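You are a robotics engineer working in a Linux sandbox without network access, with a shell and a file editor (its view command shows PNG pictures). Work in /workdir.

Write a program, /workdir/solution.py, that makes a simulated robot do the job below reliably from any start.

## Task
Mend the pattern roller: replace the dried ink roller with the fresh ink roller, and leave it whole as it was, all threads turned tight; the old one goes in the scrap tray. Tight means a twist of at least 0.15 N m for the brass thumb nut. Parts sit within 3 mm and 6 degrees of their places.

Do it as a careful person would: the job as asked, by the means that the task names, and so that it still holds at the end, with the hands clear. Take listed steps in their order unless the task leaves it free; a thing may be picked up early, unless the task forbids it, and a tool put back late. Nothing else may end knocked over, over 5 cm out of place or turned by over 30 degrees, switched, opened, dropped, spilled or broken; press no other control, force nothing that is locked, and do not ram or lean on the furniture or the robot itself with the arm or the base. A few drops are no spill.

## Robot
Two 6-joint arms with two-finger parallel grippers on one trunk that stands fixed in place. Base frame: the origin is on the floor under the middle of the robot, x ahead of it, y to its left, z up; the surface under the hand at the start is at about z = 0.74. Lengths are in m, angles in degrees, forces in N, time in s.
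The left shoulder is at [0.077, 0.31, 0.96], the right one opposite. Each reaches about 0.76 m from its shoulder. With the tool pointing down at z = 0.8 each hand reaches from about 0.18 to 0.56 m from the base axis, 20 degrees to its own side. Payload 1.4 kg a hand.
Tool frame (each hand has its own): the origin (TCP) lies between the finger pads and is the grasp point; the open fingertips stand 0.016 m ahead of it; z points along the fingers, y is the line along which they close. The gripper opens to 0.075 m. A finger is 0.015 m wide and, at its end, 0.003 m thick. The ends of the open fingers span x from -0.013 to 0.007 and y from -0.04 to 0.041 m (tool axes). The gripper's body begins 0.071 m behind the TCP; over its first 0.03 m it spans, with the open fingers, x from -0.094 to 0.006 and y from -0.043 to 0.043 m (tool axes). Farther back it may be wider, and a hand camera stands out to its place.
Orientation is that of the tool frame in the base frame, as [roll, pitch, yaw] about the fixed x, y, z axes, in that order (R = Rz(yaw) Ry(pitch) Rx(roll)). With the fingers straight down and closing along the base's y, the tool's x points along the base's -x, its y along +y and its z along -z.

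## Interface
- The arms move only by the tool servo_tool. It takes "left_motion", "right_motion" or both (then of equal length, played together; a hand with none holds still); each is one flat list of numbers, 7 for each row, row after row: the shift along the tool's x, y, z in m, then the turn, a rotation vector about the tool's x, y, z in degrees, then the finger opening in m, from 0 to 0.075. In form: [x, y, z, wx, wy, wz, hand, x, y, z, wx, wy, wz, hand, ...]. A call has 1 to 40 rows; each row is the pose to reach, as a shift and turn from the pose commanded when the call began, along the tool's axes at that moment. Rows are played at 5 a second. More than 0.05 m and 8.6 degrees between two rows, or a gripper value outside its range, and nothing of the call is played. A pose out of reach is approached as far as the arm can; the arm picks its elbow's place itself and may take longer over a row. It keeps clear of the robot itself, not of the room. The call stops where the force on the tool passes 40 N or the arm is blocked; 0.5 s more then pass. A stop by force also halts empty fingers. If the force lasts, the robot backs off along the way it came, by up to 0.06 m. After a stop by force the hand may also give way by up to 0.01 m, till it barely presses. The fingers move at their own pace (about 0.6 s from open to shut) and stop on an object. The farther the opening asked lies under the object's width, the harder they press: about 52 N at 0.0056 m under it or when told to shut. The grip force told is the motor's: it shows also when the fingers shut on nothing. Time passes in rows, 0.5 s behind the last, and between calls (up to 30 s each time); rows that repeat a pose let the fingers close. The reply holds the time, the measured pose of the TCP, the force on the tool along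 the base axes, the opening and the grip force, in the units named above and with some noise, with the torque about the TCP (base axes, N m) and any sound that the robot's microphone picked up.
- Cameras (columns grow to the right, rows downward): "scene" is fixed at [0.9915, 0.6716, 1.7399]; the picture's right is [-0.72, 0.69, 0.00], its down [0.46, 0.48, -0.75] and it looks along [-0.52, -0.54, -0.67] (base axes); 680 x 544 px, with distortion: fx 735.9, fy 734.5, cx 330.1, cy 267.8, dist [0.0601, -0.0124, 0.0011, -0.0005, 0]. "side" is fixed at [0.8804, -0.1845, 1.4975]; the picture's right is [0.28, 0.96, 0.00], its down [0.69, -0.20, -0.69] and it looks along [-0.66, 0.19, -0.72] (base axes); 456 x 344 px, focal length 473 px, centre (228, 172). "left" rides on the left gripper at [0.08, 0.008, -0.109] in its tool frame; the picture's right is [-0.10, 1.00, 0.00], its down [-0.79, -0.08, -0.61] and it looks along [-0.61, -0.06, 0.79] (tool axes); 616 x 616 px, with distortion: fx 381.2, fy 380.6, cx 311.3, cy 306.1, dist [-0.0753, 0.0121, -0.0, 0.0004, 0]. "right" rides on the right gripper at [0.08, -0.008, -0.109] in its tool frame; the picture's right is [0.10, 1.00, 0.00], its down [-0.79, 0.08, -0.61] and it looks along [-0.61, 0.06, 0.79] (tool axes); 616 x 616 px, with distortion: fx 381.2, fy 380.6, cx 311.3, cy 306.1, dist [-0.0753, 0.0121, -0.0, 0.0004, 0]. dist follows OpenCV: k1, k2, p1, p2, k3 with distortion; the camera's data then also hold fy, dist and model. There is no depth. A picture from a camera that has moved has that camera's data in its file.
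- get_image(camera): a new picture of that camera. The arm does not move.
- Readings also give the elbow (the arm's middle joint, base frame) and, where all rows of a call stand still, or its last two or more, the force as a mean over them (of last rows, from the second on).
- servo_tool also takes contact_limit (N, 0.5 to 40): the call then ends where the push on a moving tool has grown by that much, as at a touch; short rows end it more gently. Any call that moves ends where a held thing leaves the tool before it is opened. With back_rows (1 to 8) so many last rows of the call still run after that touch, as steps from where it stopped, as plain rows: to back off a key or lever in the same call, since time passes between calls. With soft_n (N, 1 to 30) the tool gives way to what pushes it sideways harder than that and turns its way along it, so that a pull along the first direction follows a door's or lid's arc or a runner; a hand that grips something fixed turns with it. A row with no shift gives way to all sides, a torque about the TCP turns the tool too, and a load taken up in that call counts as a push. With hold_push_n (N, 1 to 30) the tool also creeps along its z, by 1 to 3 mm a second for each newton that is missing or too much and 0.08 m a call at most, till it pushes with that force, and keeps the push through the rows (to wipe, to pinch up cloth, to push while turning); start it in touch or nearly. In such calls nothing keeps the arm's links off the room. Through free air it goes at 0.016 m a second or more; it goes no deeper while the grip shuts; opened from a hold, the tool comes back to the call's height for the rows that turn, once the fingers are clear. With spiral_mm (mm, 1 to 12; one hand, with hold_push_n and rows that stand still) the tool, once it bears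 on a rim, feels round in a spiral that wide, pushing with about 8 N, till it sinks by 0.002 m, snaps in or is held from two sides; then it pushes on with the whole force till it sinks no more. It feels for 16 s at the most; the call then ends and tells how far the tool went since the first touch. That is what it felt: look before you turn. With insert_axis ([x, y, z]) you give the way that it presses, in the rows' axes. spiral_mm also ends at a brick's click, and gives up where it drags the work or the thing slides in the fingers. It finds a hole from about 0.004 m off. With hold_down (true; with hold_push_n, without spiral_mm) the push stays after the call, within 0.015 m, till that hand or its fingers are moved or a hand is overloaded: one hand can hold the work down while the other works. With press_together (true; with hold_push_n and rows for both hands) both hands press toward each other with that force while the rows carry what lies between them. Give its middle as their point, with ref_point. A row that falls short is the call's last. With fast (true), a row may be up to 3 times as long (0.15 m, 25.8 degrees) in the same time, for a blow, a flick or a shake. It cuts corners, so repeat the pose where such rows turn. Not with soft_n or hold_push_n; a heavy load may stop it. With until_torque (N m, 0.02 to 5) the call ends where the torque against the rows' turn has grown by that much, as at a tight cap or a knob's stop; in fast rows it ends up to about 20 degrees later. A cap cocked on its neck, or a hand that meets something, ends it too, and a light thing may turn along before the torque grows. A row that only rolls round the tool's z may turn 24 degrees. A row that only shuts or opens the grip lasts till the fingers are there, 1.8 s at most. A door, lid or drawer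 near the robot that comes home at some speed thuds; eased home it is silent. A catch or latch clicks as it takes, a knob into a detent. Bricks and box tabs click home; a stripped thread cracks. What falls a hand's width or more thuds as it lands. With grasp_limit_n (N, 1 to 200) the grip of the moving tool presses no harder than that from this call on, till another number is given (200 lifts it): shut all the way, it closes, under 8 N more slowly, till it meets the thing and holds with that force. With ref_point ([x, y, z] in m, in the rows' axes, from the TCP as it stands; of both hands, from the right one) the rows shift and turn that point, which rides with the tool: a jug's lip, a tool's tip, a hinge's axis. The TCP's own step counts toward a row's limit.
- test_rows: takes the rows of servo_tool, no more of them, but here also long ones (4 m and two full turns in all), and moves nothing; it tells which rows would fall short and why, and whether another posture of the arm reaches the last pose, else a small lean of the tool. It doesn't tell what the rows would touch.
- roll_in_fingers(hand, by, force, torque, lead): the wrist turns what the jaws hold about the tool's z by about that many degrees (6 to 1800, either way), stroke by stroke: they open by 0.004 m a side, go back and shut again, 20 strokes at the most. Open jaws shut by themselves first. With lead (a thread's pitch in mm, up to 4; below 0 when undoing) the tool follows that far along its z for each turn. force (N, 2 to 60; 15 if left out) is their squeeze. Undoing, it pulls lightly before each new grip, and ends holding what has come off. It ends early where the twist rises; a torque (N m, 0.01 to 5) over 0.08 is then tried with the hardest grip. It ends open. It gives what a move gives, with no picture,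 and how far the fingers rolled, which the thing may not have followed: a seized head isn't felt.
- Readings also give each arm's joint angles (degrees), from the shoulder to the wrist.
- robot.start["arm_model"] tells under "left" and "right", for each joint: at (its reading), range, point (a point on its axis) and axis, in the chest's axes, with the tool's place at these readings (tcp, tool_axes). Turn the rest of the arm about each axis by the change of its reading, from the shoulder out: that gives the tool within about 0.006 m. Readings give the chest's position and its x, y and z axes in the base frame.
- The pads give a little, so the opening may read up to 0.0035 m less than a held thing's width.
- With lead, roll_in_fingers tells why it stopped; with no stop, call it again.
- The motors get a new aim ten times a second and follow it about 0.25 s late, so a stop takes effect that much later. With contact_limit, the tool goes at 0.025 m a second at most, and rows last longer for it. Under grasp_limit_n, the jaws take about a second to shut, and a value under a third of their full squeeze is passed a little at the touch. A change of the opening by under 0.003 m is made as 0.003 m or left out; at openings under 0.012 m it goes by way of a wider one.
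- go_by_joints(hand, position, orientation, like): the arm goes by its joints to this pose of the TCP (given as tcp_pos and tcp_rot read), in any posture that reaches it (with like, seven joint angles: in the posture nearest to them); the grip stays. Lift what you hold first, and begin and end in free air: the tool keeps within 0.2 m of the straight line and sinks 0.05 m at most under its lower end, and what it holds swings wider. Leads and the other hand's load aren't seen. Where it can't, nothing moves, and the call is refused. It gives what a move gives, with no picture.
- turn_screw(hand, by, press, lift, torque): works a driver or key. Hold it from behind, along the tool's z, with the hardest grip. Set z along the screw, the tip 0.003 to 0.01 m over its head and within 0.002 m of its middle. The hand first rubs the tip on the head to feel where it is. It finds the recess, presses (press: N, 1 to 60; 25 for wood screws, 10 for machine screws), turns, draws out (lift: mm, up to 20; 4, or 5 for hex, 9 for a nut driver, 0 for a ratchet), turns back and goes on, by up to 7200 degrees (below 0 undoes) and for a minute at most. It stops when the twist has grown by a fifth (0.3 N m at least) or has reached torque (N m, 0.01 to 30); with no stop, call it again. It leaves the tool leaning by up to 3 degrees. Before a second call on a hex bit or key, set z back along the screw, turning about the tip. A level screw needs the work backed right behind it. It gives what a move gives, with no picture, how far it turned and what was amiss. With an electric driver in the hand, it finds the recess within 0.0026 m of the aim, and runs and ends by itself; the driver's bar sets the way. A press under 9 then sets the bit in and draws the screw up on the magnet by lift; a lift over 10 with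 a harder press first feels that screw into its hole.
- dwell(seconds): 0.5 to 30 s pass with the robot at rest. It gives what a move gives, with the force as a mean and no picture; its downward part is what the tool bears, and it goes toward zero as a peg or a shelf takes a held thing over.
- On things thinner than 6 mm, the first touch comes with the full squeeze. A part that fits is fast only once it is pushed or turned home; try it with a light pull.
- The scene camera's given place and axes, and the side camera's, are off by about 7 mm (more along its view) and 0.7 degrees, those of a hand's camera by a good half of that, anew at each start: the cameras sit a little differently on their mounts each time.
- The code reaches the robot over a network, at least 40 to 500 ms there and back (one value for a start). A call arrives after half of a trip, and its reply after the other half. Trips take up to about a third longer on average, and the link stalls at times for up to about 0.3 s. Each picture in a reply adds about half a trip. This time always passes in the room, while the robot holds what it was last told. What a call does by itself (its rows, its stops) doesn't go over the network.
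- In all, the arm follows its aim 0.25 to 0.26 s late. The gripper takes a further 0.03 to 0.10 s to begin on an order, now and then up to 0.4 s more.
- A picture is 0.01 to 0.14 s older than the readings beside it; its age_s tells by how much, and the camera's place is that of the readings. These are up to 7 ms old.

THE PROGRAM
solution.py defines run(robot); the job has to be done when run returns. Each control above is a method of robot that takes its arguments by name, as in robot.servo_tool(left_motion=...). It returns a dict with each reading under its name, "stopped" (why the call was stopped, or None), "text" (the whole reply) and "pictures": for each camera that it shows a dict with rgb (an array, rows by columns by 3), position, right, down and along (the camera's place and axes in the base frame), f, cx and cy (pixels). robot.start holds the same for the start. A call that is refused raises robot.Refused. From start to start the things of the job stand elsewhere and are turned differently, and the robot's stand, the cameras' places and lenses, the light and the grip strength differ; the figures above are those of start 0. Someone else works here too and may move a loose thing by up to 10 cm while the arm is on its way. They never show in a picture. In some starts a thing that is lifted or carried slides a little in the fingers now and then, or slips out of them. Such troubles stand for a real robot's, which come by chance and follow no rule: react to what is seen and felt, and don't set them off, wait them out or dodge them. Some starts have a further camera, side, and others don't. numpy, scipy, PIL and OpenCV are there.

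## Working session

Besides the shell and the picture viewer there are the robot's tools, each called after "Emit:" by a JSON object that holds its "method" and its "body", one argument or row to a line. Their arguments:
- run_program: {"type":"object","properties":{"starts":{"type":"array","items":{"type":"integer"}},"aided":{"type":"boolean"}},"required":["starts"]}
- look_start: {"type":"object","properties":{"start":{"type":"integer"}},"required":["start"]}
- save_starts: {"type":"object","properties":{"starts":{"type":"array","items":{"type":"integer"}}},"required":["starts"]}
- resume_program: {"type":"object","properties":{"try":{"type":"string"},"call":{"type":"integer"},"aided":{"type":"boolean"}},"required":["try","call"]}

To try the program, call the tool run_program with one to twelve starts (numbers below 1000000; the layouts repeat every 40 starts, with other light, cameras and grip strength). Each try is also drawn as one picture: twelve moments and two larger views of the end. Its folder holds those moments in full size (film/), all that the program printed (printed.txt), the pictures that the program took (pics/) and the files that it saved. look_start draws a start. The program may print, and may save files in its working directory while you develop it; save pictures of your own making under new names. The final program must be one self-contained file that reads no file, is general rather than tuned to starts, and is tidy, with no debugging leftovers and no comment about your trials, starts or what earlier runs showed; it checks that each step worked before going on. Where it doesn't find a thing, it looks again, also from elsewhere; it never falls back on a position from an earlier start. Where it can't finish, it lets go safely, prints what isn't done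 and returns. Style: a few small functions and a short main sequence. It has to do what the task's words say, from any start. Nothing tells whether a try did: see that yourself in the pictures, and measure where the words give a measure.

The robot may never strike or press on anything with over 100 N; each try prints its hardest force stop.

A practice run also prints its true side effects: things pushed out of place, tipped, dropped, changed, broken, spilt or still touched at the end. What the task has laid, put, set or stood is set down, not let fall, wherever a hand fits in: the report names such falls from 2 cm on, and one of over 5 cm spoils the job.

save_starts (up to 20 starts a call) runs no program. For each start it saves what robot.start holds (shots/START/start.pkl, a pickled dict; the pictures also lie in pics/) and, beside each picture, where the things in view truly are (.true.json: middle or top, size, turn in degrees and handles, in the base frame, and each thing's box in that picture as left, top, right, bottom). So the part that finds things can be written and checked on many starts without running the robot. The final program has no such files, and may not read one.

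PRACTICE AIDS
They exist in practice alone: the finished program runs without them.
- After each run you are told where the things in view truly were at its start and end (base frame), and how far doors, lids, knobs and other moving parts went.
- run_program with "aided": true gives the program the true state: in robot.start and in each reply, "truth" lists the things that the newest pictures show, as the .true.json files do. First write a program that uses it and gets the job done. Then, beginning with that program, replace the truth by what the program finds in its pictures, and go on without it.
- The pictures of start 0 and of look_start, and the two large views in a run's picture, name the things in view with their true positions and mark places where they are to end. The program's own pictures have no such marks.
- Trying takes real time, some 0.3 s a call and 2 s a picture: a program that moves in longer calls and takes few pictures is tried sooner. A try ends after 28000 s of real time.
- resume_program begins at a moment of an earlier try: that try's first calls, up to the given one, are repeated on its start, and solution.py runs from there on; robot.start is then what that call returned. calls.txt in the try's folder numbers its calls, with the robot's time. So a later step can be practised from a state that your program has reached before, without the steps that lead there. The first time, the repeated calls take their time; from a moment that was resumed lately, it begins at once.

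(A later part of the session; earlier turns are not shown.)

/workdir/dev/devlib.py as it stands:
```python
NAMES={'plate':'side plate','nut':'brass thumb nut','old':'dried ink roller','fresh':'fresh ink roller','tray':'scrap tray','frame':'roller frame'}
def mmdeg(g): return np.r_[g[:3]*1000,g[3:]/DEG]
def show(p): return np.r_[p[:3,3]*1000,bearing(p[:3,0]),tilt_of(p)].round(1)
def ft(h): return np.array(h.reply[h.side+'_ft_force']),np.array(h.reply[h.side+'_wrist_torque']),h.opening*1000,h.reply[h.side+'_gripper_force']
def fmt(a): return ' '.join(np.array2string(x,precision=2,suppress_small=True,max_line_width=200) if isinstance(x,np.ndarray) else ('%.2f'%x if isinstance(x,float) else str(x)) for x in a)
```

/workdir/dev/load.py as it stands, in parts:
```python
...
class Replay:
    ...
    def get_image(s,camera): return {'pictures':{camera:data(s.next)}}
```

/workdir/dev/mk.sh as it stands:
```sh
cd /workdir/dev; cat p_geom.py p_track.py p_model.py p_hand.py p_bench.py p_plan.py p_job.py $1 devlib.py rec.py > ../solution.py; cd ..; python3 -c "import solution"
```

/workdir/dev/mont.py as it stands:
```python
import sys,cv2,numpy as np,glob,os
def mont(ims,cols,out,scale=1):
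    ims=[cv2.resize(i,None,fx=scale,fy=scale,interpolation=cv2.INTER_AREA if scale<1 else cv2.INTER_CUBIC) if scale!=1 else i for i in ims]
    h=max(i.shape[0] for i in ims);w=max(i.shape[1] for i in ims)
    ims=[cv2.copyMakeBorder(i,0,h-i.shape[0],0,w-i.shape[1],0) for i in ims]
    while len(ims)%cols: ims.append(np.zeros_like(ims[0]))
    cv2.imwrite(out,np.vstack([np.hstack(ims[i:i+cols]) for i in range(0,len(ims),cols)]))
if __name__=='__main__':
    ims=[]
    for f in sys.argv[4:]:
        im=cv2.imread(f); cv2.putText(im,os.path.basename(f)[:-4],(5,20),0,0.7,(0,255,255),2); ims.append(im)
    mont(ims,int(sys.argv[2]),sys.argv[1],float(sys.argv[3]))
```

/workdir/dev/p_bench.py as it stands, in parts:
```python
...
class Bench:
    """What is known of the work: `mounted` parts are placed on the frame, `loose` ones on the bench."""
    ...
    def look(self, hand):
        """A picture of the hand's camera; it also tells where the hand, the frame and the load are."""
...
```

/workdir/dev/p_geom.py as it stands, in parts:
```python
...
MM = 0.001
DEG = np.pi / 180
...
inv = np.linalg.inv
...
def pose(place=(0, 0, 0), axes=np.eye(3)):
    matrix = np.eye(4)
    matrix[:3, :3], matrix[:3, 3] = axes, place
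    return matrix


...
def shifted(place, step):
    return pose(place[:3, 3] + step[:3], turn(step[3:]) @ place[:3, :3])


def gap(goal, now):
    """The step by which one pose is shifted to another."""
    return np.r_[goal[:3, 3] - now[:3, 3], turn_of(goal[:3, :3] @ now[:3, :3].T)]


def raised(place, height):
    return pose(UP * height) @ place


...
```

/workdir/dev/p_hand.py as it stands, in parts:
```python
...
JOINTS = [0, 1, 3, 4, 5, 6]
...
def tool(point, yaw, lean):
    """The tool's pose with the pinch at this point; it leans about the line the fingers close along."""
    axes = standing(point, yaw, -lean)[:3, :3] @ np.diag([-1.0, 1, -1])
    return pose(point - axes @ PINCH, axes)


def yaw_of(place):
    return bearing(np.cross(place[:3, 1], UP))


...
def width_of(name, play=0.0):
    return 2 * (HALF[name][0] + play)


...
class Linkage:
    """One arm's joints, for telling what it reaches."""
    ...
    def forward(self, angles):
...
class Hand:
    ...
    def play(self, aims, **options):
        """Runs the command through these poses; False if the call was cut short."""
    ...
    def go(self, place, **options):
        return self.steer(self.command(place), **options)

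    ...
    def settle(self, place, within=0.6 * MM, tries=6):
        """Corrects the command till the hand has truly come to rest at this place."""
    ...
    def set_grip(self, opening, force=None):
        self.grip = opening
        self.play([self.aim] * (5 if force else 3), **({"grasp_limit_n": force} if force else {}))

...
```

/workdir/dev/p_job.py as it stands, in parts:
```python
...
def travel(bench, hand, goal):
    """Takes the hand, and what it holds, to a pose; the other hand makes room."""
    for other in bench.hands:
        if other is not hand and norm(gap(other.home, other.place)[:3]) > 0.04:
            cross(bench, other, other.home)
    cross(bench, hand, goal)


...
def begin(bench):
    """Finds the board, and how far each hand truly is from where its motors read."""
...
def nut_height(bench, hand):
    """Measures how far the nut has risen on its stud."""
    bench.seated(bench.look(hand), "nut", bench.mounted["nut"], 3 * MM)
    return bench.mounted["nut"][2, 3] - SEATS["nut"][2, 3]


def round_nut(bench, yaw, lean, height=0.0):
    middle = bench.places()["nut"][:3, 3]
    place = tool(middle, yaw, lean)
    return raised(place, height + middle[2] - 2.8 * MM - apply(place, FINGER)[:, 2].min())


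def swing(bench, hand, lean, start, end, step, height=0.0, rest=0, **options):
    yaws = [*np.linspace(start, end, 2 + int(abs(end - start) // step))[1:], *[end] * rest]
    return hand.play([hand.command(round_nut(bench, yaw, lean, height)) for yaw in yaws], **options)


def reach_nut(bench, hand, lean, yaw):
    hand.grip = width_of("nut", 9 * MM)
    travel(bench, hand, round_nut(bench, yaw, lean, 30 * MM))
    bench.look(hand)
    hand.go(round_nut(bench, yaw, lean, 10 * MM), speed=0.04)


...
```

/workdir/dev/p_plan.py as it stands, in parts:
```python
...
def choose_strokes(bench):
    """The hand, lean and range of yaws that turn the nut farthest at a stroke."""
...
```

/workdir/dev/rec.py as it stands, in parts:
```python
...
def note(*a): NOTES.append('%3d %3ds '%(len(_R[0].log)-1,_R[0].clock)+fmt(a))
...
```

```bash
cd /workdir/dev; cat > t23.py <<'E'
from load import *
import sys
run=sys.argv[1]; lo,hi=map(int,sys.argv[2:4])
d=glob.glob('/workdir/runs/'+run+'*')[0]
L=pickle.load(open(d+'/log.pkl','rb')); K=pickle.load(open(d+'/kept.pkl','rb'))
for n,kw,r in L:
    if isinstance(r,dict) and r.get('stopped'): print(r['stopped']); break
def ik(lk,goal,q):
    q=q.copy()
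    for _ in range(10):
        p,J=lk.forward(q); q+=np.linalg.solve(J,gap(goal,p))
    return q
last=None
for k in K:
    if not lo<=k['call']<=hi: continue
    side=k['side']; lk=Linkage(L[0][2],side); r=[l[2] for l in L[:k['call']] if l[0]!='get_image'][-1]
    qm=np.radians(r[side+'_joint angles'])[JOINTS]; sent=k['hands'][side=='right']['sent']
    qc=ik(lk,sent,qm); qr=ik(lk,k['work']@k['read'],qm); qt=ik(lk,k['work']@k['read']@pose()@inv(k['read'])@shifted(k['tcp'],-e0),qm) if last is not None else qr
    if last is None: e0=gap(k['tcp'],k['read']); print(np.degrees(qm))
    else: print(k['call'],'cmd',np.degrees(qc-last[0]),'got',np.degrees(qr-last[1]),'lag',np.degrees(qc-qr),'err',(gap(k['tcp'],k['read'])-e0)[:3]*1000)
    last=qc,qr
E
python3 t23.py 012_start0 195 222;python3 t23.py 012_start0 243 270; python3 t23.py 012_start0 306 328
```

```text
stopped in row 8 (right hand): the force on the tool changed by as much as was asked; the commanded pose now lies on the row's line, as far along as the tool got
[ 35.1  62.7  41.5  70.7  77.2 -53.6]
197 cmd [-0.08  0.55  1.   -1.29  0.52 -0.08] got [-0.06  0.57  0.96 -1.19  0.73  0.31] lag [ 0.13  0.79 -0.61  0.08  0.13  0.2 ] err [-0.84 -0.7  -0.17]
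199 cmd [ 0.03  0.42 -0.16 -0.21  0.14  0.2 ] got [ 0.1   0.01  0.52 -0.72  0.26  0.04] lag [ 0.06  1.2  -1.29  0.58  0.02  0.35] err [ 0.1   0.   -0.08]
201 cmd [ 0.03  0.31 -0.2   0.08 -0.08  0.16] got [-0.03  1.44 -2.36  1.23  0.    0.21] lag [ 0.12  0.07  0.87 -0.57 -0.06  0.3 ] err [-0.41 -0.04 -0.43]
203 cmd [ 0.05 -0.78  1.66 -1.02 -0.03 -0.04] got [-0.01 -0.26  1.4  -0.79 -0.01  0.03] lag [ 0.18 -0.45  1.12 -0.79 -0.08  0.23] err [-0.66 -0.32 -1.2 ]
205 cmd [ 0.06 -0.27  0.14 -0.09  0.06 -0.02] got [ 0.04  0.17 -1.    0.46  0.02  0.1 ] lag [ 0.2  -0.89  2.26 -1.34 -0.04  0.12] err [-0.37  0.03 -0.86]
207 cmd [ 0.04 -0.53  1.02 -0.52  0.01 -0.08] got [ 0.07 -0.73  1.75 -0.65 -0.02 -0.09] lag [ 0.17 -0.7   1.52 -1.21 -0.    0.13] err [-0.14  0.33 -1.15]
209 cmd [ 0.02 -0.05 -0.12 -0.11  0.01 -0.04] got [ 0.15 -0.56  0.8  -0.7   0.22  0.04] lag [ 0.04 -0.19  0.61 -0.63 -0.21  0.04] err [-0.56 -0.2  -1.08]
211 cmd [-0.16  0.35 -0.75  0.45 -0.19 -0.12] got [-0.1   0.04 -0.31 -0.02 -0.04  0.05] lag [-0.03  0.12  0.17 -0.16 -0.36 -0.12] err [-0.94 -1.   -0.61]
213 cmd [-0.18  0.36 -0.59  0.5  -0.23 -0.1 ] got [-0.23  0.2  -0.65  0.37 -0.31 -0.12] lag [ 0.02  0.27  0.22 -0.03 -0.27 -0.1 ] err [-1.65 -2.04 -0.2 ]
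215 cmd [-0.12  0.25 -0.21  0.32 -0.   -0.11] got [-0.02 -0.13  0.37 -0.11  0.03  0.06] lag [-0.08  0.66 -0.36  0.41 -0.31 -0.27] err [-1.54 -2.01 -0.47]
217 cmd [-0.1   0.34 -0.48  0.41 -0.02 -0.1 ] got [-0.2   0.58 -0.59  0.6  -0.16 -0.4 ] lag [ 0.02  0.42 -0.24  0.21 -0.17  0.03] err [-1.6  -1.6  -1.03]
219 cmd [ 0.07 -0.08  0.   -0.14  0.09  0.24] got [ 0.03  0.2  -0.75  0.35  0.03 -0.04] lag [ 0.06  0.14  0.51 -0.27 -0.1   0.31] err [-1.4  -1.56 -0.37]
222 cmd [-0.02  1.35  5.49 -7.03  0.08 -0.21] got [ 0.04  1.5   6.   -7.3  -0.03  0.1 ] lag [0. 0. 0. 0. 0. 0.] err [-0.89 -1.42 -0.78]
stopped in row 8 (right hand): the force on the tool changed by as much as was asked; the commanded pose now lies on the row's line, as far along as the tool got
[ 35.8  57.5  51.6  61.2  76.5 -53. ]
245 cmd [-0.03 -0.64  3.26 -3.06  0.22  0.15] got [-0.06  0.03  2.01 -1.68 -0.01 -0.04] lag [-0.25 -0.18  0.8  -0.91  0.23  0.05] err [ 0.27 -0.75 -0.16]
247 cmd [-0.1  -0.06  0.58 -0.74  0.15  0.05] got [-0.12 -0.48  1.81 -1.66  0.24  0.05] lag [-0.23  0.24 -0.43  0.    0.14  0.04] err [-0.46 -0.11 -0.41]
249 cmd [-0.08  0.3  -0.6   0.25  0.    0.03] got [ 0.01  0.12 -0.87  0.21  0.03 -0.06] lag [-0.32  0.42 -0.15  0.05  0.12  0.14] err [-0.37 -0.15 -0.08]
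251 cmd [-0.07  0.14  0.07  0.13  0.03  0.01] got [-0.12  0.17  0.14  0.04 -0.01 -0.01] lag [-0.26  0.39 -0.22  0.13  0.15  0.15] err [-0.31 -0.06  0.15]
253 cmd [ 0.03  0.12 -0.1   0.13  0.04  0.01] got [0. 0. 0. 0. 0. 0.] lag [-0.23  0.51 -0.32  0.26  0.2   0.15] err [-0.29 -0.14  0.12]
255 cmd [ 0.04  0.14 -0.15  0.15  0.03 -0.  ] got [ 0.   -0.1   0.55 -0.18  0.06  0.04] lag [-0.2   0.75 -1.02  0.59  0.17  0.11] err [-0.09 -0.42 -0.  ]
257 cmd [ 0.09  0.16 -0.37  0.12  0.05 -0.01] got [ 0.08  0.18 -0.33  0.1  -0.08 -0.01] lag [-0.19  0.74 -1.06  0.62  0.3   0.11] err [ 0.42 -1.19  0.23]
259 cmd [ 0.1   0.18 -0.38  0.23  0.08  0.01] got [ 0.1   0.14 -0.46  0.01  0.1   0.08] lag [-0.19  0.78 -0.98  0.83  0.28  0.05] err [ 0.9  -1.6   0.09]
261 cmd [ 0.08 -0.04  0.1   0.12  0.03 -0.01] got [ 0.06  0.21 -0.36  0.36 -0.03  0.01] lag [-0.17  0.53 -0.52  0.59  0.34  0.03] err [ 1.29 -2.03 -0.17]
263 cmd [ 0.1  -0.26  0.49 -0.24  0.06  0.01] got [ 0.01 -0.02  0.07 -0.04  0.    0.01] lag [-0.08  0.3  -0.1   0.4   0.4   0.03] err [ 1.27 -2.07 -0.14]
265 cmd [ 0.1  -0.21  0.37 -0.17  0.06 -0.02] got [ 0.17  0.06  0.22  0.22  0.26 -0.24] lag [-0.14  0.03  0.06  0.01  0.21  0.25] err [ 0.54 -1.78 -0.55]
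267 cmd [-0.1  -0.25  0.25 -0.41 -0.23  0.09] got [ 0.04 -0.15  0.34 -0.43  0.05  0.09] lag [-0.29 -0.07 -0.03  0.03 -0.07  0.25] err [ 0.73 -1.96 -0.61]
270 cmd [ 0.17 -0.26  0.95 -0.75 -0.33 -0.34] got [-0.12 -0.33  0.92 -0.72 -0.4  -0.09] lag [0. 0. 0. 0. 0. 0.] err [ 0.33 -1.13 -0.31]
stopped in row 8 (right hand): the force on the tool changed by as much as was asked; the commanded pose now lies on the row's line, as far along as the tool got
[32.4 49.8 65.5 53.1 99.7 41.7]
308 cmd [-0.04  0.23  1.5  -1.66  0.03  0.03] got [ 0.01  0.19  1.46 -1.35  0.02  0.06] lag [ 0.11 -0.14  0.54 -0.56  0.24  0.71] err [-0.28  0.33  0.13]
310 cmd [-0.01  0.13  0.16 -0.3   0.04  0.4 ] got [ 0.03  0.19  0.41 -0.54  0.23  0.43] lag [ 0.07 -0.2   0.29 -0.32  0.05  0.69] err [-0.22 -0.09 -0.49]
312 cmd [ 0.04  0.07 -0.17  0.04  0.01  0.19] got [-0.02  0.23 -0.74  0.21 -0.01  0.31] lag [ 0.14 -0.36  0.85 -0.49  0.08  0.57] err [-0.16  0.22  0.23]
314 cmd [ 0.04 -0.16  0.51 -0.25  0.04 -0.05] got [ 0.05 -0.09  0.91 -0.25  0.02  0.06] lag [ 0.13 -0.43  0.45 -0.5   0.1   0.46] err [-0.66 -0.25 -0.59]
316 cmd [-0.01  0.03 -0.28 -0.08 -0.06 -0.23] got [ 0.05 -0.01 -0.21 -0.09  0.12 -0.1 ] lag [ 0.06 -0.39  0.38 -0.49 -0.08  0.33] err [-0.58 -0.2  -0.34]
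318 cmd [ 0.    0.08 -0.24  0.09  0.02 -0.11] got [-0.    0.02 -0.3   0.01  0.01  0.04] lag [ 0.07 -0.33  0.44 -0.41 -0.06  0.18] err [-0.5   0.06 -0.1 ]
320 cmd [-0.02 -0.12  0.31 -0.22 -0.01 -0.23] got [ 0.    0.04 -0.07  0.03  0.    0.  ] lag [ 0.04 -0.48  0.82 -0.67 -0.07 -0.06] err [-0.42  0.09 -0.09]
322 cmd [ 0.01 -0.29  0.64 -0.51  0.09 -0.21] got [ 0.04 -0.19  0.92 -0.59  0.15 -0.33] lag [ 0.02 -0.58  0.53 -0.59 -0.13  0.06] err [-0.56  0.01 -0.58]
324 cmd [-0.01 -0.09 -0.07 -0.1  -0.01 -0.03] got [-0.01 -0.08 -0.11 -0.02  0.08  0.05] lag [ 0.01 -0.59  0.57 -0.66 -0.22 -0.01] err [-0.87 -0.06 -0.87]
326 cmd [-0.02 -0.   -0.13  0.02 -0.06 -0.04] got [-0.07 -0.14  0.03 -0.24 -0.08 -0.04] lag [ 0.07 -0.45  0.42 -0.41 -0.2  -0.02] err [-1.01  0.39 -0.7 ]
328 cmd [-0.07  1.04  0.44 -0.75  0.21  0.07] got [-0.    0.59  0.85 -1.15  0.01  0.05] lag [0. 0. 0. 0. 0. 0.] err [-1.13  0.65 -0.01]
```

```bash
cd /workdir/dev; cat > x1.py <<'E'
def run(robot):
    bench=Bench(robot); begin(bench); rnd=np.random.default_rng(1)
    for hand,yaw in ((bench.hands[1],90),(bench.hands[0],-90)):
        hand.grip=0.03
        T=tool(np.array([0,0,85])*MM,yaw,15); travel(bench,hand,T); bench.look(hand); hand.go(T); bench.look(hand)
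        A0=hand.aim; e0=hand.error.copy()
        def log(tag,A,look=True):
            if look: bench.look(hand)
            note('X',tag,'read',mmdeg(gap(hand.read,A)),'true',mmdeg(gap(shifted(hand.place,-e0),A))[:3])
        for i in range(3): hand.play([A0]*5); log('still',A0,False)
        for mode in ('plain','side','wig','slow'):
            for i in range(6):
                A=shifted(A0,np.r_[rnd.uniform(-1.5,1.5,2)*MM,0,0,0,0])
                if mode=='plain': rows=[raised(A,h*MM) for h in (4,8,11,12,12,10,8,6,4,2,0,0,0)]
                if mode=='slow': rows=[raised(A,h*MM) for h in (4,8,9,9,8,7,6,5,4,3,2,1,0,0,0)]
                if mode=='side':
                    d=np.array([0,0,0,0,0,0.]); d[:3]=inv(bench.work)[:3,:3]@[0.002,0.004,0]; d[5]=1*DEG
                    rows=[raised(shifted(A,d*s),h*MM) for s,h in ((.3,4),(.7,8),(1,12),(1,12),(.7,12),(.35,11),(0,10),(0,8),(0,6),(0,4),(0,2),(0,0),(0,0),(0,0))]
                if mode=='wig':
                    rows=[shifted(A,np.r_[a*s*MM,a*s*MM,a*s*MM,0,0,0]) for a,s in zip(np.repeat([4,3.5,3,2.5,2,1.5,1,.5],2),np.tile([1,1,-1,-1],4))]+[A]*3
                hand.play(rows); log(mode,A)
E
./mk.sh x1.py
```

```text
(no output)
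```

Emit:
{"method": "run_program", "body": {
  "starts": [0],
  "aided": true
}}

```text
start 0: the program ran to its end; ended at 241 s after 121 calls; force stops 0; side effects: none; picture: runs/013_start0/film.png
truly, at the start (base frame, m): stamp wheel middle [0.47, 0.045, 0.77], turned -90.0 degrees; fresh ink roller middle [0.47, 0.123, 0.762], turned -54.0 degrees; side plate middle [0.47, -0.001, 0.788], turned -90.0 degrees; brass thumb nut middle [0.47, -0.043, 0.796], turned -90.0 degrees; dried ink roller middle [0.47, 0.001, 0.77], turned -90.0 degrees; roller scrap top [0.395, -0.215, 0.753], turned -90.0 degrees; scrap tray middle [0.395, -0.215, 0.761], turned -90.0 degrees; pattern roller board middle [0.41, -0.05, 0.75], turned -90.0 degrees; roller frame middle [0.47, -0.047, 0.775], turned -90.0 degrees; glitter jar middle [0.42, 0.66, 0.768], turned -80.0 degrees; glue bottle middle [0.5, 0.65, 0.8], turned -110.0 degrees; word stamp middle [0.57, -0.28, 0.777], turned -90.0 degrees; note card middle [0.567, 0.52, 0.741], turned -90.0 degrees; word stamp middle [0.57, -0.38, 0.777], turned -90.0 degrees; ink pad middle [0.62, 0.37, 0.748], turned -90.0 degrees; craft mat middle [0.62, -0.03, 0.741], turned -90.0 degrees
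truly, at the end (base frame, m): stamp wheel middle [0.47, 0.045, 0.77], turned -90.0 degrees; fresh ink roller middle [0.47, 0.123, 0.762], turned -54.0 degrees; side plate middle [0.47, -0.001, 0.788], turned -90.0 degrees; brass thumb nut middle [0.47, -0.043, 0.796], turned -90.0 degrees; dried ink roller middle [0.47, 0.001, 0.77], turned -90.0 degrees; roller scrap top [0.395, -0.215, 0.753], turned -90.0 degrees; roller frame middle [0.47, -0.047, 0.775], turned -90.0 degrees; pattern roller board middle [0.41, -0.05, 0.75], turned -90.0 degrees; craft mat middle [0.62, -0.03, 0.741], turned -90.0 degrees; scrap tray middle [0.395, -0.215, 0.761], turned -90.0 degrees; ink pad middle [0.62, 0.23, 0.748], turned -90.0 degrees; card offcut middle [0.65, -0.215, 0.741], turned -168.0 degrees; word stamp middle [0.57, -0.28, 0.777], turned -90.0 degrees; chipboard tag middle [0.544, -0.52, 0.8], turned -90.0 degrees; word stamp middle [0.57, -0.38, 0.777], turned -90.0 degrees; tag punch lever middle [0.855, -0.05, 0.838], turned to -0.0 degrees (shut 0.0, open 26.0)
truly, parts that move: tag punch lever turns from 0 (shut) to 26 (open) degrees: -0 at the start, -0 to -0 on the way, -0 at the end
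```

```bash
cd /workdir; grep -e ' X ' -e 'real time' runs/013_start0/notes.txt | cut -c10-
```

```text
X still read [-0.63 -0.78 -2.   -0.22  0.21 -0.13] true [-0.63 -0.78 -2.  ]
X still read [-0.63 -0.88 -1.9  -0.22  0.21 -0.13] true [-0.63 -0.88 -1.9 ]
X still read [-0.63 -0.88 -1.9  -0.22  0.21 -0.13] true [-0.63 -0.88 -1.9 ]
X plain read [-0.37 -0.63  0.5  -0.12  0.01  0.01] true [ 0.63 -1.61  1.42]
X plain read [-0.17 -0.22  0.7  -0.12  0.01  0.11] true [ 1.01 -2.11  1.58]
X plain read [-0.57 -0.65 -0.7  -0.12  0.11 -0.06] true [-0.28 -1.09  0.02]
X plain read [-0.11 -0.    0.5  -0.12  0.01 -0.09] true [ 0.28 -0.2   1.65]
X plain read [-0.08 -0.46  0.4  -0.12  0.11 -0.06] true [ 0.16 -0.73  1.51]
X plain read [-0.49  0.11  0.1  -0.02 -0.08  0.08] true [ 0.79 -1.45  1.06]
X side read [-0.72  0.16 -0.8  -0.22  0.11  0.14] true [ 0.04 -1.02 -0.14]
X side read [-0.04  0.46  1.5  -0.12  0.01  0.21] true [0.63 0.2  2.66]
X side read [ 0.27  0.61  1.1  -0.12 -0.08  0.38] true [0.94 0.14 2.22]
X side read [-1.34  0.43 -1.7  -0.22  0.11  0.34] true [-0.59 -0.41 -1.1 ]
X side read [-0.68  0.58 -0.4  -0.32  0.21  0.27] true [-0.51  0.68  0.27]
X side read [-1.29  0.68 -1.2  -0.22  0.11  0.34] true [-0.37 -0.51 -0.58]
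X wig read [-1.42  0.15 -1.4  -0.22  0.21  0.07] true [-1.62  0.09 -1.29]
X wig read [-0.65 -0.21 -0.   -0.02 -0.08 -0.02] true [-0.54 -0.18  0.88]
X wig read [-0.72  0.11 -0.2  -0.12 -0.08  0.18] true [ 0.91 -1.88  0.43]
X wig read [-0.98  0.67 -1.5  -0.22  0.11 -0.06] true [-0.77  0.22 -0.9 ]
X wig read [-1.7  -0.01 -1.8  -0.12  0.01  0.11] true [-0.67 -1.43 -1.16]
X wig read [-0.57  0.67 -0.9  -0.12  0.01  0.11] true [ 0.65 -0.97 -0.53]
X slow read [-1.25  0.53 -0.5  -0.22  0.21  0.17] true [ 0.27 -1.21 -0.03]
X slow read [-1.01 -0.47 -1.   -0.22  0.21 -0.13] true [-1.   -0.36 -0.52]
X slow read [-2.56 -0.74 -3.3  -0.32  0.31  0.09] true [-1.17 -2.44 -3.09]
X slow read [-0.11  1.14 -0.   -0.12 -0.08 -0.02] true [0.64 0.37 1.03]
X slow read [-2.05 -0.21 -2.1  -0.22  0.21 -0.03] true [-1.4  -1.14 -1.62]
X slow read [-1.07  0.26 -0.9  -0.22  0.11  0.04] true [ 0.26 -1.45 -0.39]
X still read [ 0.34  1.81  1.17 -0.09  0.2   0.3 ] true [0.34 1.81 1.17]
X still read [ 0.24  1.81  1.17 -0.1   0.3   0.27] true [0.24 1.81 1.17]
X still read [ 0.24  1.81  1.17 -0.1   0.3   0.27] true [0.24 1.81 1.17]
X plain read [-0.    1.05  1.07  0.    0.4   0.15] true [-0.43  0.5   1.16]
X plain read [ 0.39  0.45  2.67 -0.09  0.1   0.12] true [-0.23 -0.63  2.98]
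X plain read [-0.13 -0.3   1.27 -0.09  0.2  -0.  ] true [ 0.19 -0.05  1.68]
X plain read [-0.13  1.07  1.67 -0.1   0.3  -0.03] true [-0.6   0.54  1.43]
X plain read [-0.52 -0.47  1.17 -0.09  0.2   0.1 ] true [-1.28 -1.98  1.32]
X plain read [-0.38  0.3   1.67  0.    0.3   0.07] true [-1.19 -0.95  2.05]
X side read [ 0.22 -0.01  0.87 -0.19  0.1   0.12] true [ 0.29 -0.18  1.1 ]
X side read [-0.29  0.75  1.57 -0.1   0.3   0.37] true [-0.47  0.74  1.92]
X side read [-0.56  1.07  1.37 -0.09  0.2   0.2 ] true [-0.52  0.95  1.64]
X side read [-0.    1.29  0.57  0.    0.4   0.15] true [-0.24  0.97  0.92]
X side read [ 1.43  0.42  1.97 -0.09  0.2   0.2 ] true [1.1  0.41 2.37]
X side read [-0.31  1.36  0.87 -0.09  0.2   0.2 ] true [-0.55  0.83  1.31]
X wig read [-1.14  1.34 -0.33 -0.09  0.2   0.1 ] true [-1.68  0.57 -0.36]
X wig read [-0.32 -0.06 -0.33 -0.09  0.2  -0.  ] true [-1.04 -0.53 -0.7 ]
X wig read [-1.48  0.15 -1.73  0.    0.3  -0.03] true [-1.79 -0.32 -2.26]
X wig read [ 0.56  1.66 -0.53 -0.19  0.1   0.02] true [ 0.19  0.84 -0.16]
X wig read [ 0.36  1.08 -0.83 -0.1   0.3   0.07] true [-0.58  0.13 -1.47]
X wig read [-1.46  1.48 -1.63  0.    0.4   0.05] true [-2.33  0.33 -2.13]
X slow read [-0.35  1.42  1.37 -0.09  0.2   0.1 ] true [-1.39 -0.02  1.24]
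X slow read [-1.53  1.72 -0.53  0.    0.3   0.17] true [-2.24  0.31 -0.78]
X slow read [ 0.52  0.96  1.97 -0.09  0.2   0.1 ] true [-0.37 -0.4   2.02]
X slow read [ 0.27  0.98  1.77 -0.19  0.1   0.12] true [-0.59 -0.56  2.21]
X slow read [ 0.66  1.2   1.57 -0.19  0.2   0.1 ] true [-0.09  0.15  1.83]
X slow read [-0.64  0.95 -0.23  0.    0.3   0.07] true [-1.26  0.08 -0.35]
real time 314.46
```

```bash
cd /workdir/dev; cat > x2.py <<'E'
def run(robot):
    bench=Bench(robot); begin(bench)
    hand,lean,(low,high)=choose_strokes(bench); y=(low+high)/2+20
    reach_nut(bench,hand,lean,y); nut_height(bench,hand)
    def log(tag,y):
        r=hand.reply; t={x['name']:x for x in robot.get_image(camera=hand.side)['truth']} if tag[-1]=='!' else None
        note('X',tag,'cmd',float(y),'got',float(yaw_of(hand.place)),*ft(hand),*([t['brass thumb nut']['yaw'],t['roller frame']['yaw']] if t else []),str(r['stopped'])[:200],[ (k,v) for k,v in r.items() if 'sound' in k or 'mean' in k and hand.side in k])
    def take(y,F):
        hand.set_grip(width_of('nut',9*MM)); hand.go(round_nut(bench,y,lean),speed=0.025); bench.look(hand); hand.settle(round_nut(bench,y,lean),1*MM,4); hand.set_grip(0,F); log('grip%d!'%F,y)
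    take(y,200)
    for i in range(8):
        y+=2.5; swing(bench,hand,lean,y-2.5,y,8,rest=2); log('ccw'+'!'*(i%2),y)
    y=high; take(y,25)
    ok=swing(bench,hand,lean,y,y-100,3,until_torque=0.15); y=yaw_of(hand.place); log('until!',y)
    for i in range(6):
        y-=3; swing(bench,hand,lean,y+3,y,8,rest=2); log('cw'+'!'*(i%2),y)
    y=high; take(y,200)
    for i in range(16):
        y-=3; swing(bench,hand,lean,y+3,y,8,rest=2); log('cw'+'!'*(i%2),y)
    y=low+40; take(y,200)
    for i in range(10):
        y+=3; swing(bench,hand,lean,y-3,y,8,rest=2); log('ccw'+'!'*(i%2),y)
E
./mk.sh x2.py
```

```text
(no output)
```

Emit:
{"method": "run_program", "body": {
  "starts": [0],
  "aided": true
}}

```text
start 0: the program ran to its end; ended at 124 s after 104 calls; force stops 0; side effects: roller nut is still touched; picture: runs/014_start0/film.png
truly, at the start (base frame, m): stamp wheel middle [0.47, 0.045, 0.77], turned -90.0 degrees; fresh ink roller middle [0.47, 0.123, 0.762], turned -54.0 degrees; side plate middle [0.47, -0.001, 0.788], turned -90.0 degrees; brass thumb nut middle [0.47, -0.043, 0.796], turned -90.0 degrees; dried ink roller middle [0.47, 0.001, 0.77], turned -90.0 degrees; roller scrap top [0.395, -0.215, 0.753], turned -90.0 degrees; scrap tray middle [0.395, -0.215, 0.761], turned -90.0 degrees; pattern roller board middle [0.41, -0.05, 0.75], turned -90.0 degrees; roller frame middle [0.47, -0.047, 0.775], turned -90.0 degrees; glitter jar middle [0.42, 0.66, 0.768], turned -80.0 degrees; glue bottle middle [0.5, 0.65, 0.8], turned -110.0 degrees; word stamp middle [0.57, -0.28, 0.777], turned -90.0 degrees; note card middle [0.567, 0.52, 0.741], turned -90.0 degrees; word stamp middle [0.57, -0.38, 0.777], turned -90.0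 degrees; ink pad middle [0.62, 0.37, 0.748], turned -90.0 degrees; craft mat middle [0.62, -0.03, 0.741], turned -90.0 degrees
truly, at the end (base frame, m): stamp wheel middle [0.469, 0.044, 0.77], turned -89.0 degrees; fresh ink roller middle [0.47, 0.123, 0.762], turned -54.0 degrees; side plate middle [0.47, -0.001, 0.788], turned -89.0 degrees; brass thumb nut middle [0.47, -0.043, 0.796], turned -104.0 degrees; dried ink roller middle [0.47, 0.001, 0.77], turned -89.0 degrees; roller scrap top [0.395, -0.215, 0.753], turned -90.0 degrees; roller frame middle [0.47, -0.048, 0.776], turned -89.0 degrees; pattern roller board middle [0.41, -0.05, 0.75], turned -90.0 degrees; craft mat middle [0.62, -0.03, 0.741], turned -90.0 degrees; scrap tray middle [0.395, -0.215, 0.761], turned -90.0 degrees; card offcut middle [0.65, -0.215, 0.741], turned -168.0 degrees; word stamp middle [0.57, -0.28, 0.777], turned -90.0 degrees; ink pad middle [0.62, 0.23, 0.748], turned -90.0 degrees; glitter jar middle [0.42, 0.66, 0.768], turned -80.0 degrees; word stamp middle [0.57, -0.38, 0.777], turned -90.0 degrees; marker middle [0.675, -0.33, 0.747], turned -96.0 degrees
```

```bash
cd /workdir; grep -e ' X ' -e 'real time' -e SOUND runs/014_start0/notes.txt | cut -c10-330 | sed "s/None \[('right_mean force',//"
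```

```text
X grip200! cmd 45.00 got 45.16 [0.8 0.1 1.3] [ 0.02  0.02 -0.02] 22.10 51.80 -90.00 -90.00  [1.0, 0.27, 1.69])]
X ccw cmd 47.50 got 46.86 [-2.  -2.2 -1.7] [ 0.02 -0.02 -0.1 ] 22.10 52.00  [-3.16, -1.89, -1.74])]
X ccw! cmd 50.00 got 49.23 [-3.4 -2.5 -1.8] [ 0.04  0.04 -0.09] 22.10 51.60 -86.00 -89.00  [-3.14, -1.86, -1.82])]
X ccw cmd 52.50 got 51.71 [-0.4 -0.1 -0.5] [ 0.06 -0.01 -0.02] 22.10 51.60  [-1.25, -0.59, -0.96])]
X ccw! cmd 55.00 got 54.28 [-4.1 -1.8 -1.2] [-0.01  0.05 -0.05] 22.10 52.20 -81.00 -89.00  [-2.79, -2.0, -1.16])]
X ccw cmd 57.50 got 56.65 [-2.6 -0.9 -1.5] [ 0.02 -0.03 -0.08] 22.10 51.90  [-3.41, -1.91, -1.58])]
X ccw! cmd 60.00 got 59.23 [-3.2 -0.8 -1.8] [ 0.04  0.01 -0.06] 22.10 51.70 -76.00 -89.00  [-3.38, -2.21, -1.6])]
X ccw cmd 62.50 got 62.13 [-0.7 -0.9 -1.6] [-0.05 -0.01 -0.06] 22.10 52.30  [-0.93, 0.09, -2.0])]
X ccw! cmd 65.00 got 64.55 [-3.4 -2.4 -2.2] [-0.04 -0.02 -0.01] 22.10 51.90 -70.00 -90.00  [-3.57, -2.36, -2.24])]
X grip25! cmd 115.00 got 115.11 [-0.1 -0.6 -0.2] [-0.01 -0.01  0.05] 22.80 23.00 -71.00 -90.00  [-0.73, -0.41, 0.12])]
X until! cmd 93.09 got 93.09 [-0.9 -0.5  0.5] [-0.01  0.03 -0.02] 22.80 22.40 -93.00 -90.00 stopped in row 9 (right hand): the torque grew by the amount asked; the commanded pose is now the measured one []
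X cw cmd 90.09 got 91.29 [ 1.6  1.  -1.3] [-0.03  0.    0.15] 22.80 22.70  [2.27, 1.0, -1.06])]
X cw! cmd 87.09 got 88.39 [ 4.2  2.1 -0.4] [-0.05  0.    0.14] 23.10 23.80 -95.00 -91.00  [3.75, 2.25, -0.14])]
X cw cmd 84.09 got 85.24 [4.  2.4 0.5] [0.05 0.04 0.14] 23.10 23.30  [1.65, 0.78, -0.8])]
X cw! cmd 81.09 got 82.24 [ 4.4  2.  -0.6] [0.01 0.02 0.14] 23.10 23.30 -95.00 -91.00  [3.6, 1.84, 0.22])]
X cw cmd 78.09 got 79.12 [3.  1.3 0.2] [-0.01  0.02  0.08] 22.80 23.30  [2.56, 1.07, -0.09])]
X cw! cmd 75.09 got 76.22 [ 1.1  1.4 -1.2] [-0.03  0.    0.1 ] 22.80 22.20 -95.00 -91.00  [1.5, 0.84, -0.71])]
X grip200! cmd 115.00 got 115.30 [-1.5 -1.6  1.6] [-0.01  0.01 -0.01] 22.80 51.60 -95.00 -91.00  [-1.23, -0.83, 1.05])]
X cw cmd 112.00 got 113.37 [2.1 0.5 3.7] [-0.09  0.08  0.22] 22.80 52.40  [3.71, 1.65, 2.01])]
X cw! cmd 109.00 got 110.62 [4.2 2.2 1.2] [-0.01  0.09  0.23] 22.80 52.00 -100.00 -91.00  [4.05, 1.38, 1.7])]
X cw cmd 106.00 got 107.97 [3.4 1.4 0.2] [-0.01  0.07  0.29] 22.80 52.40  [0.31, 0.02, -1.24])]
X cw! cmd 103.00 got 104.60 [-4.  -2.4 -2.7] [0.   0.01 0.2 ] 22.80 51.90 -102.00 -91.00  [-1.7, -0.98, -1.71])]
X cw cmd 100.00 got 101.38 [-1.  -1.6 -0.8] [0.   0.01 0.17] 22.40 51.40  [-1.31, -0.67, 0.12])]
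X cw! cmd 97.00 got 97.98 [3.  1.1 1.2] [-0.02  0.04  0.18] 22.40 52.00 -103.00 -91.00  [3.39, 1.65, 1.46])]
X cw cmd 94.00 got 95.18 [-2.4 -1.4 -0.2] [0.02 0.   0.18] 22.40 52.00  [-2.59, -1.22, 0.08])]
X cw! cmd 91.00 got 92.88 [-0.2 -0.1  0.1] [-0.01  0.    0.21] 22.10 52.60 -103.00 -91.00  [-1.06, -0.88, 0.01])]
X cw cmd 88.00 got 90.08 [2.8 1.2 0.6] [0.07 0.04 0.3 ] 22.10 52.20  [2.61, 1.31, 1.09])]
X cw! cmd 85.00 got 87.46 [3.2 1.9 1. ] [0.03 0.05 0.32] 22.10 51.90 -107.00 -91.00  [3.64, 2.0, 1.19])]
X cw cmd 82.00 got 84.50 [2.9 0.7 0.2] [0.   0.04 0.36] 22.10 52.00  [4.32, 1.84, 1.16])]
X cw! cmd 79.00 got 81.83 [2.  0.8 1.2] [0.02 0.01 0.39] 22.10 51.60 -111.00 -91.00  [0.98, 0.32, 0.92])]
X cw cmd 76.00 got 78.93 [3.  1.5 2.2] [0.02 0.07 0.44] 22.40 52.00  [0.87, 0.33, 1.35])]
X cw! cmd 73.00 got 76.16 [3.1 1.3 1.1] [0.02 0.03 0.47] 22.40 51.90 -115.00 -91.00  [3.01, 1.03, 1.5])]
X cw cmd 70.00 got 73.48 [2.1 2.1 1.4] [-0.01  0.    0.52] 22.40 51.80  [3.75, 1.21, 1.54])]
X cw! cmd 67.00 got 70.00 [4.  1.9 1.2] [0.   0.08 0.48] 22.40 51.90 -117.00 -91.00  [4.21, 1.97, 2.59])]
X grip200! cmd -25.00 got -25.23 [-1.6 -1.7  1.1] [ 0.01  0.   -0.03] 22.80 52.30 -117.00 -91.00  [-1.58, -1.0, 0.75])]
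X ccw cmd -22.00 got -23.45 [ 2.7  2.8 -1.3] [-0.04  0.03 -0.15] 22.80 51.70  [3.83, 3.12, -0.75])]
X ccw! cmd -19.00 got -20.35 [3.6 2.4 0.1] [-0.11  0.03 -0.19] 22.80 52.00 -116.00 -89.00  [2.78, 2.03, -0.27])]
X ccw cmd -16.00 got -17.50 [-1.4 -0.9 -3. ] [-0.02 -0.01 -0.12] 22.40 52.10  [-0.64, -0.07, -2.29])]
X ccw! cmd -13.00 got -13.90 [ 2.8  1.7 -0.8] [ 0.03  0.   -0.04] 22.40 51.60 -115.00 -89.00  [1.28, 1.37, -1.03])]
X ccw cmd -10.00 got -11.40 [2.5 1.4 0.5] [-0.08  0.01 -0.14] 22.10 51.70  [0.74, 0.46, -1.03])]
X ccw! cmd -7.00 got -9.17 [-1.6 -0.8 -3.9] [-0.04 -0.04 -0.3 ] 22.10 51.60 -115.00 -89.00  [-1.83, -1.12, -2.77])]
X ccw cmd -4.00 got -6.54 [3.5 2.2 0.5] [-0.09  0.01 -0.36] 22.10 52.20  [2.4, 2.42, 0.48])]
X ccw! cmd -1.00 got -3.60 [-0.3  0.8 -1.6] [ 0.03 -0.03 -0.35] 22.10 52.10 -111.00 -89.00  [-2.16, -1.11, -2.37])]
X ccw cmd 2.00 got -0.27 [-2.5 -0.9 -2.4] [ 0.    0.   -0.33] 22.10 52.00  [0.26, 0.31, -0.69])]
X ccw! cmd 5.00 got 2.70 [-1.   0.  -2.2] [ 0.07 -0.03 -0.24] 22.10 52.00 -104.00 -89.00  [-1.69, -0.86, -2.39])]
real time 304.85
```

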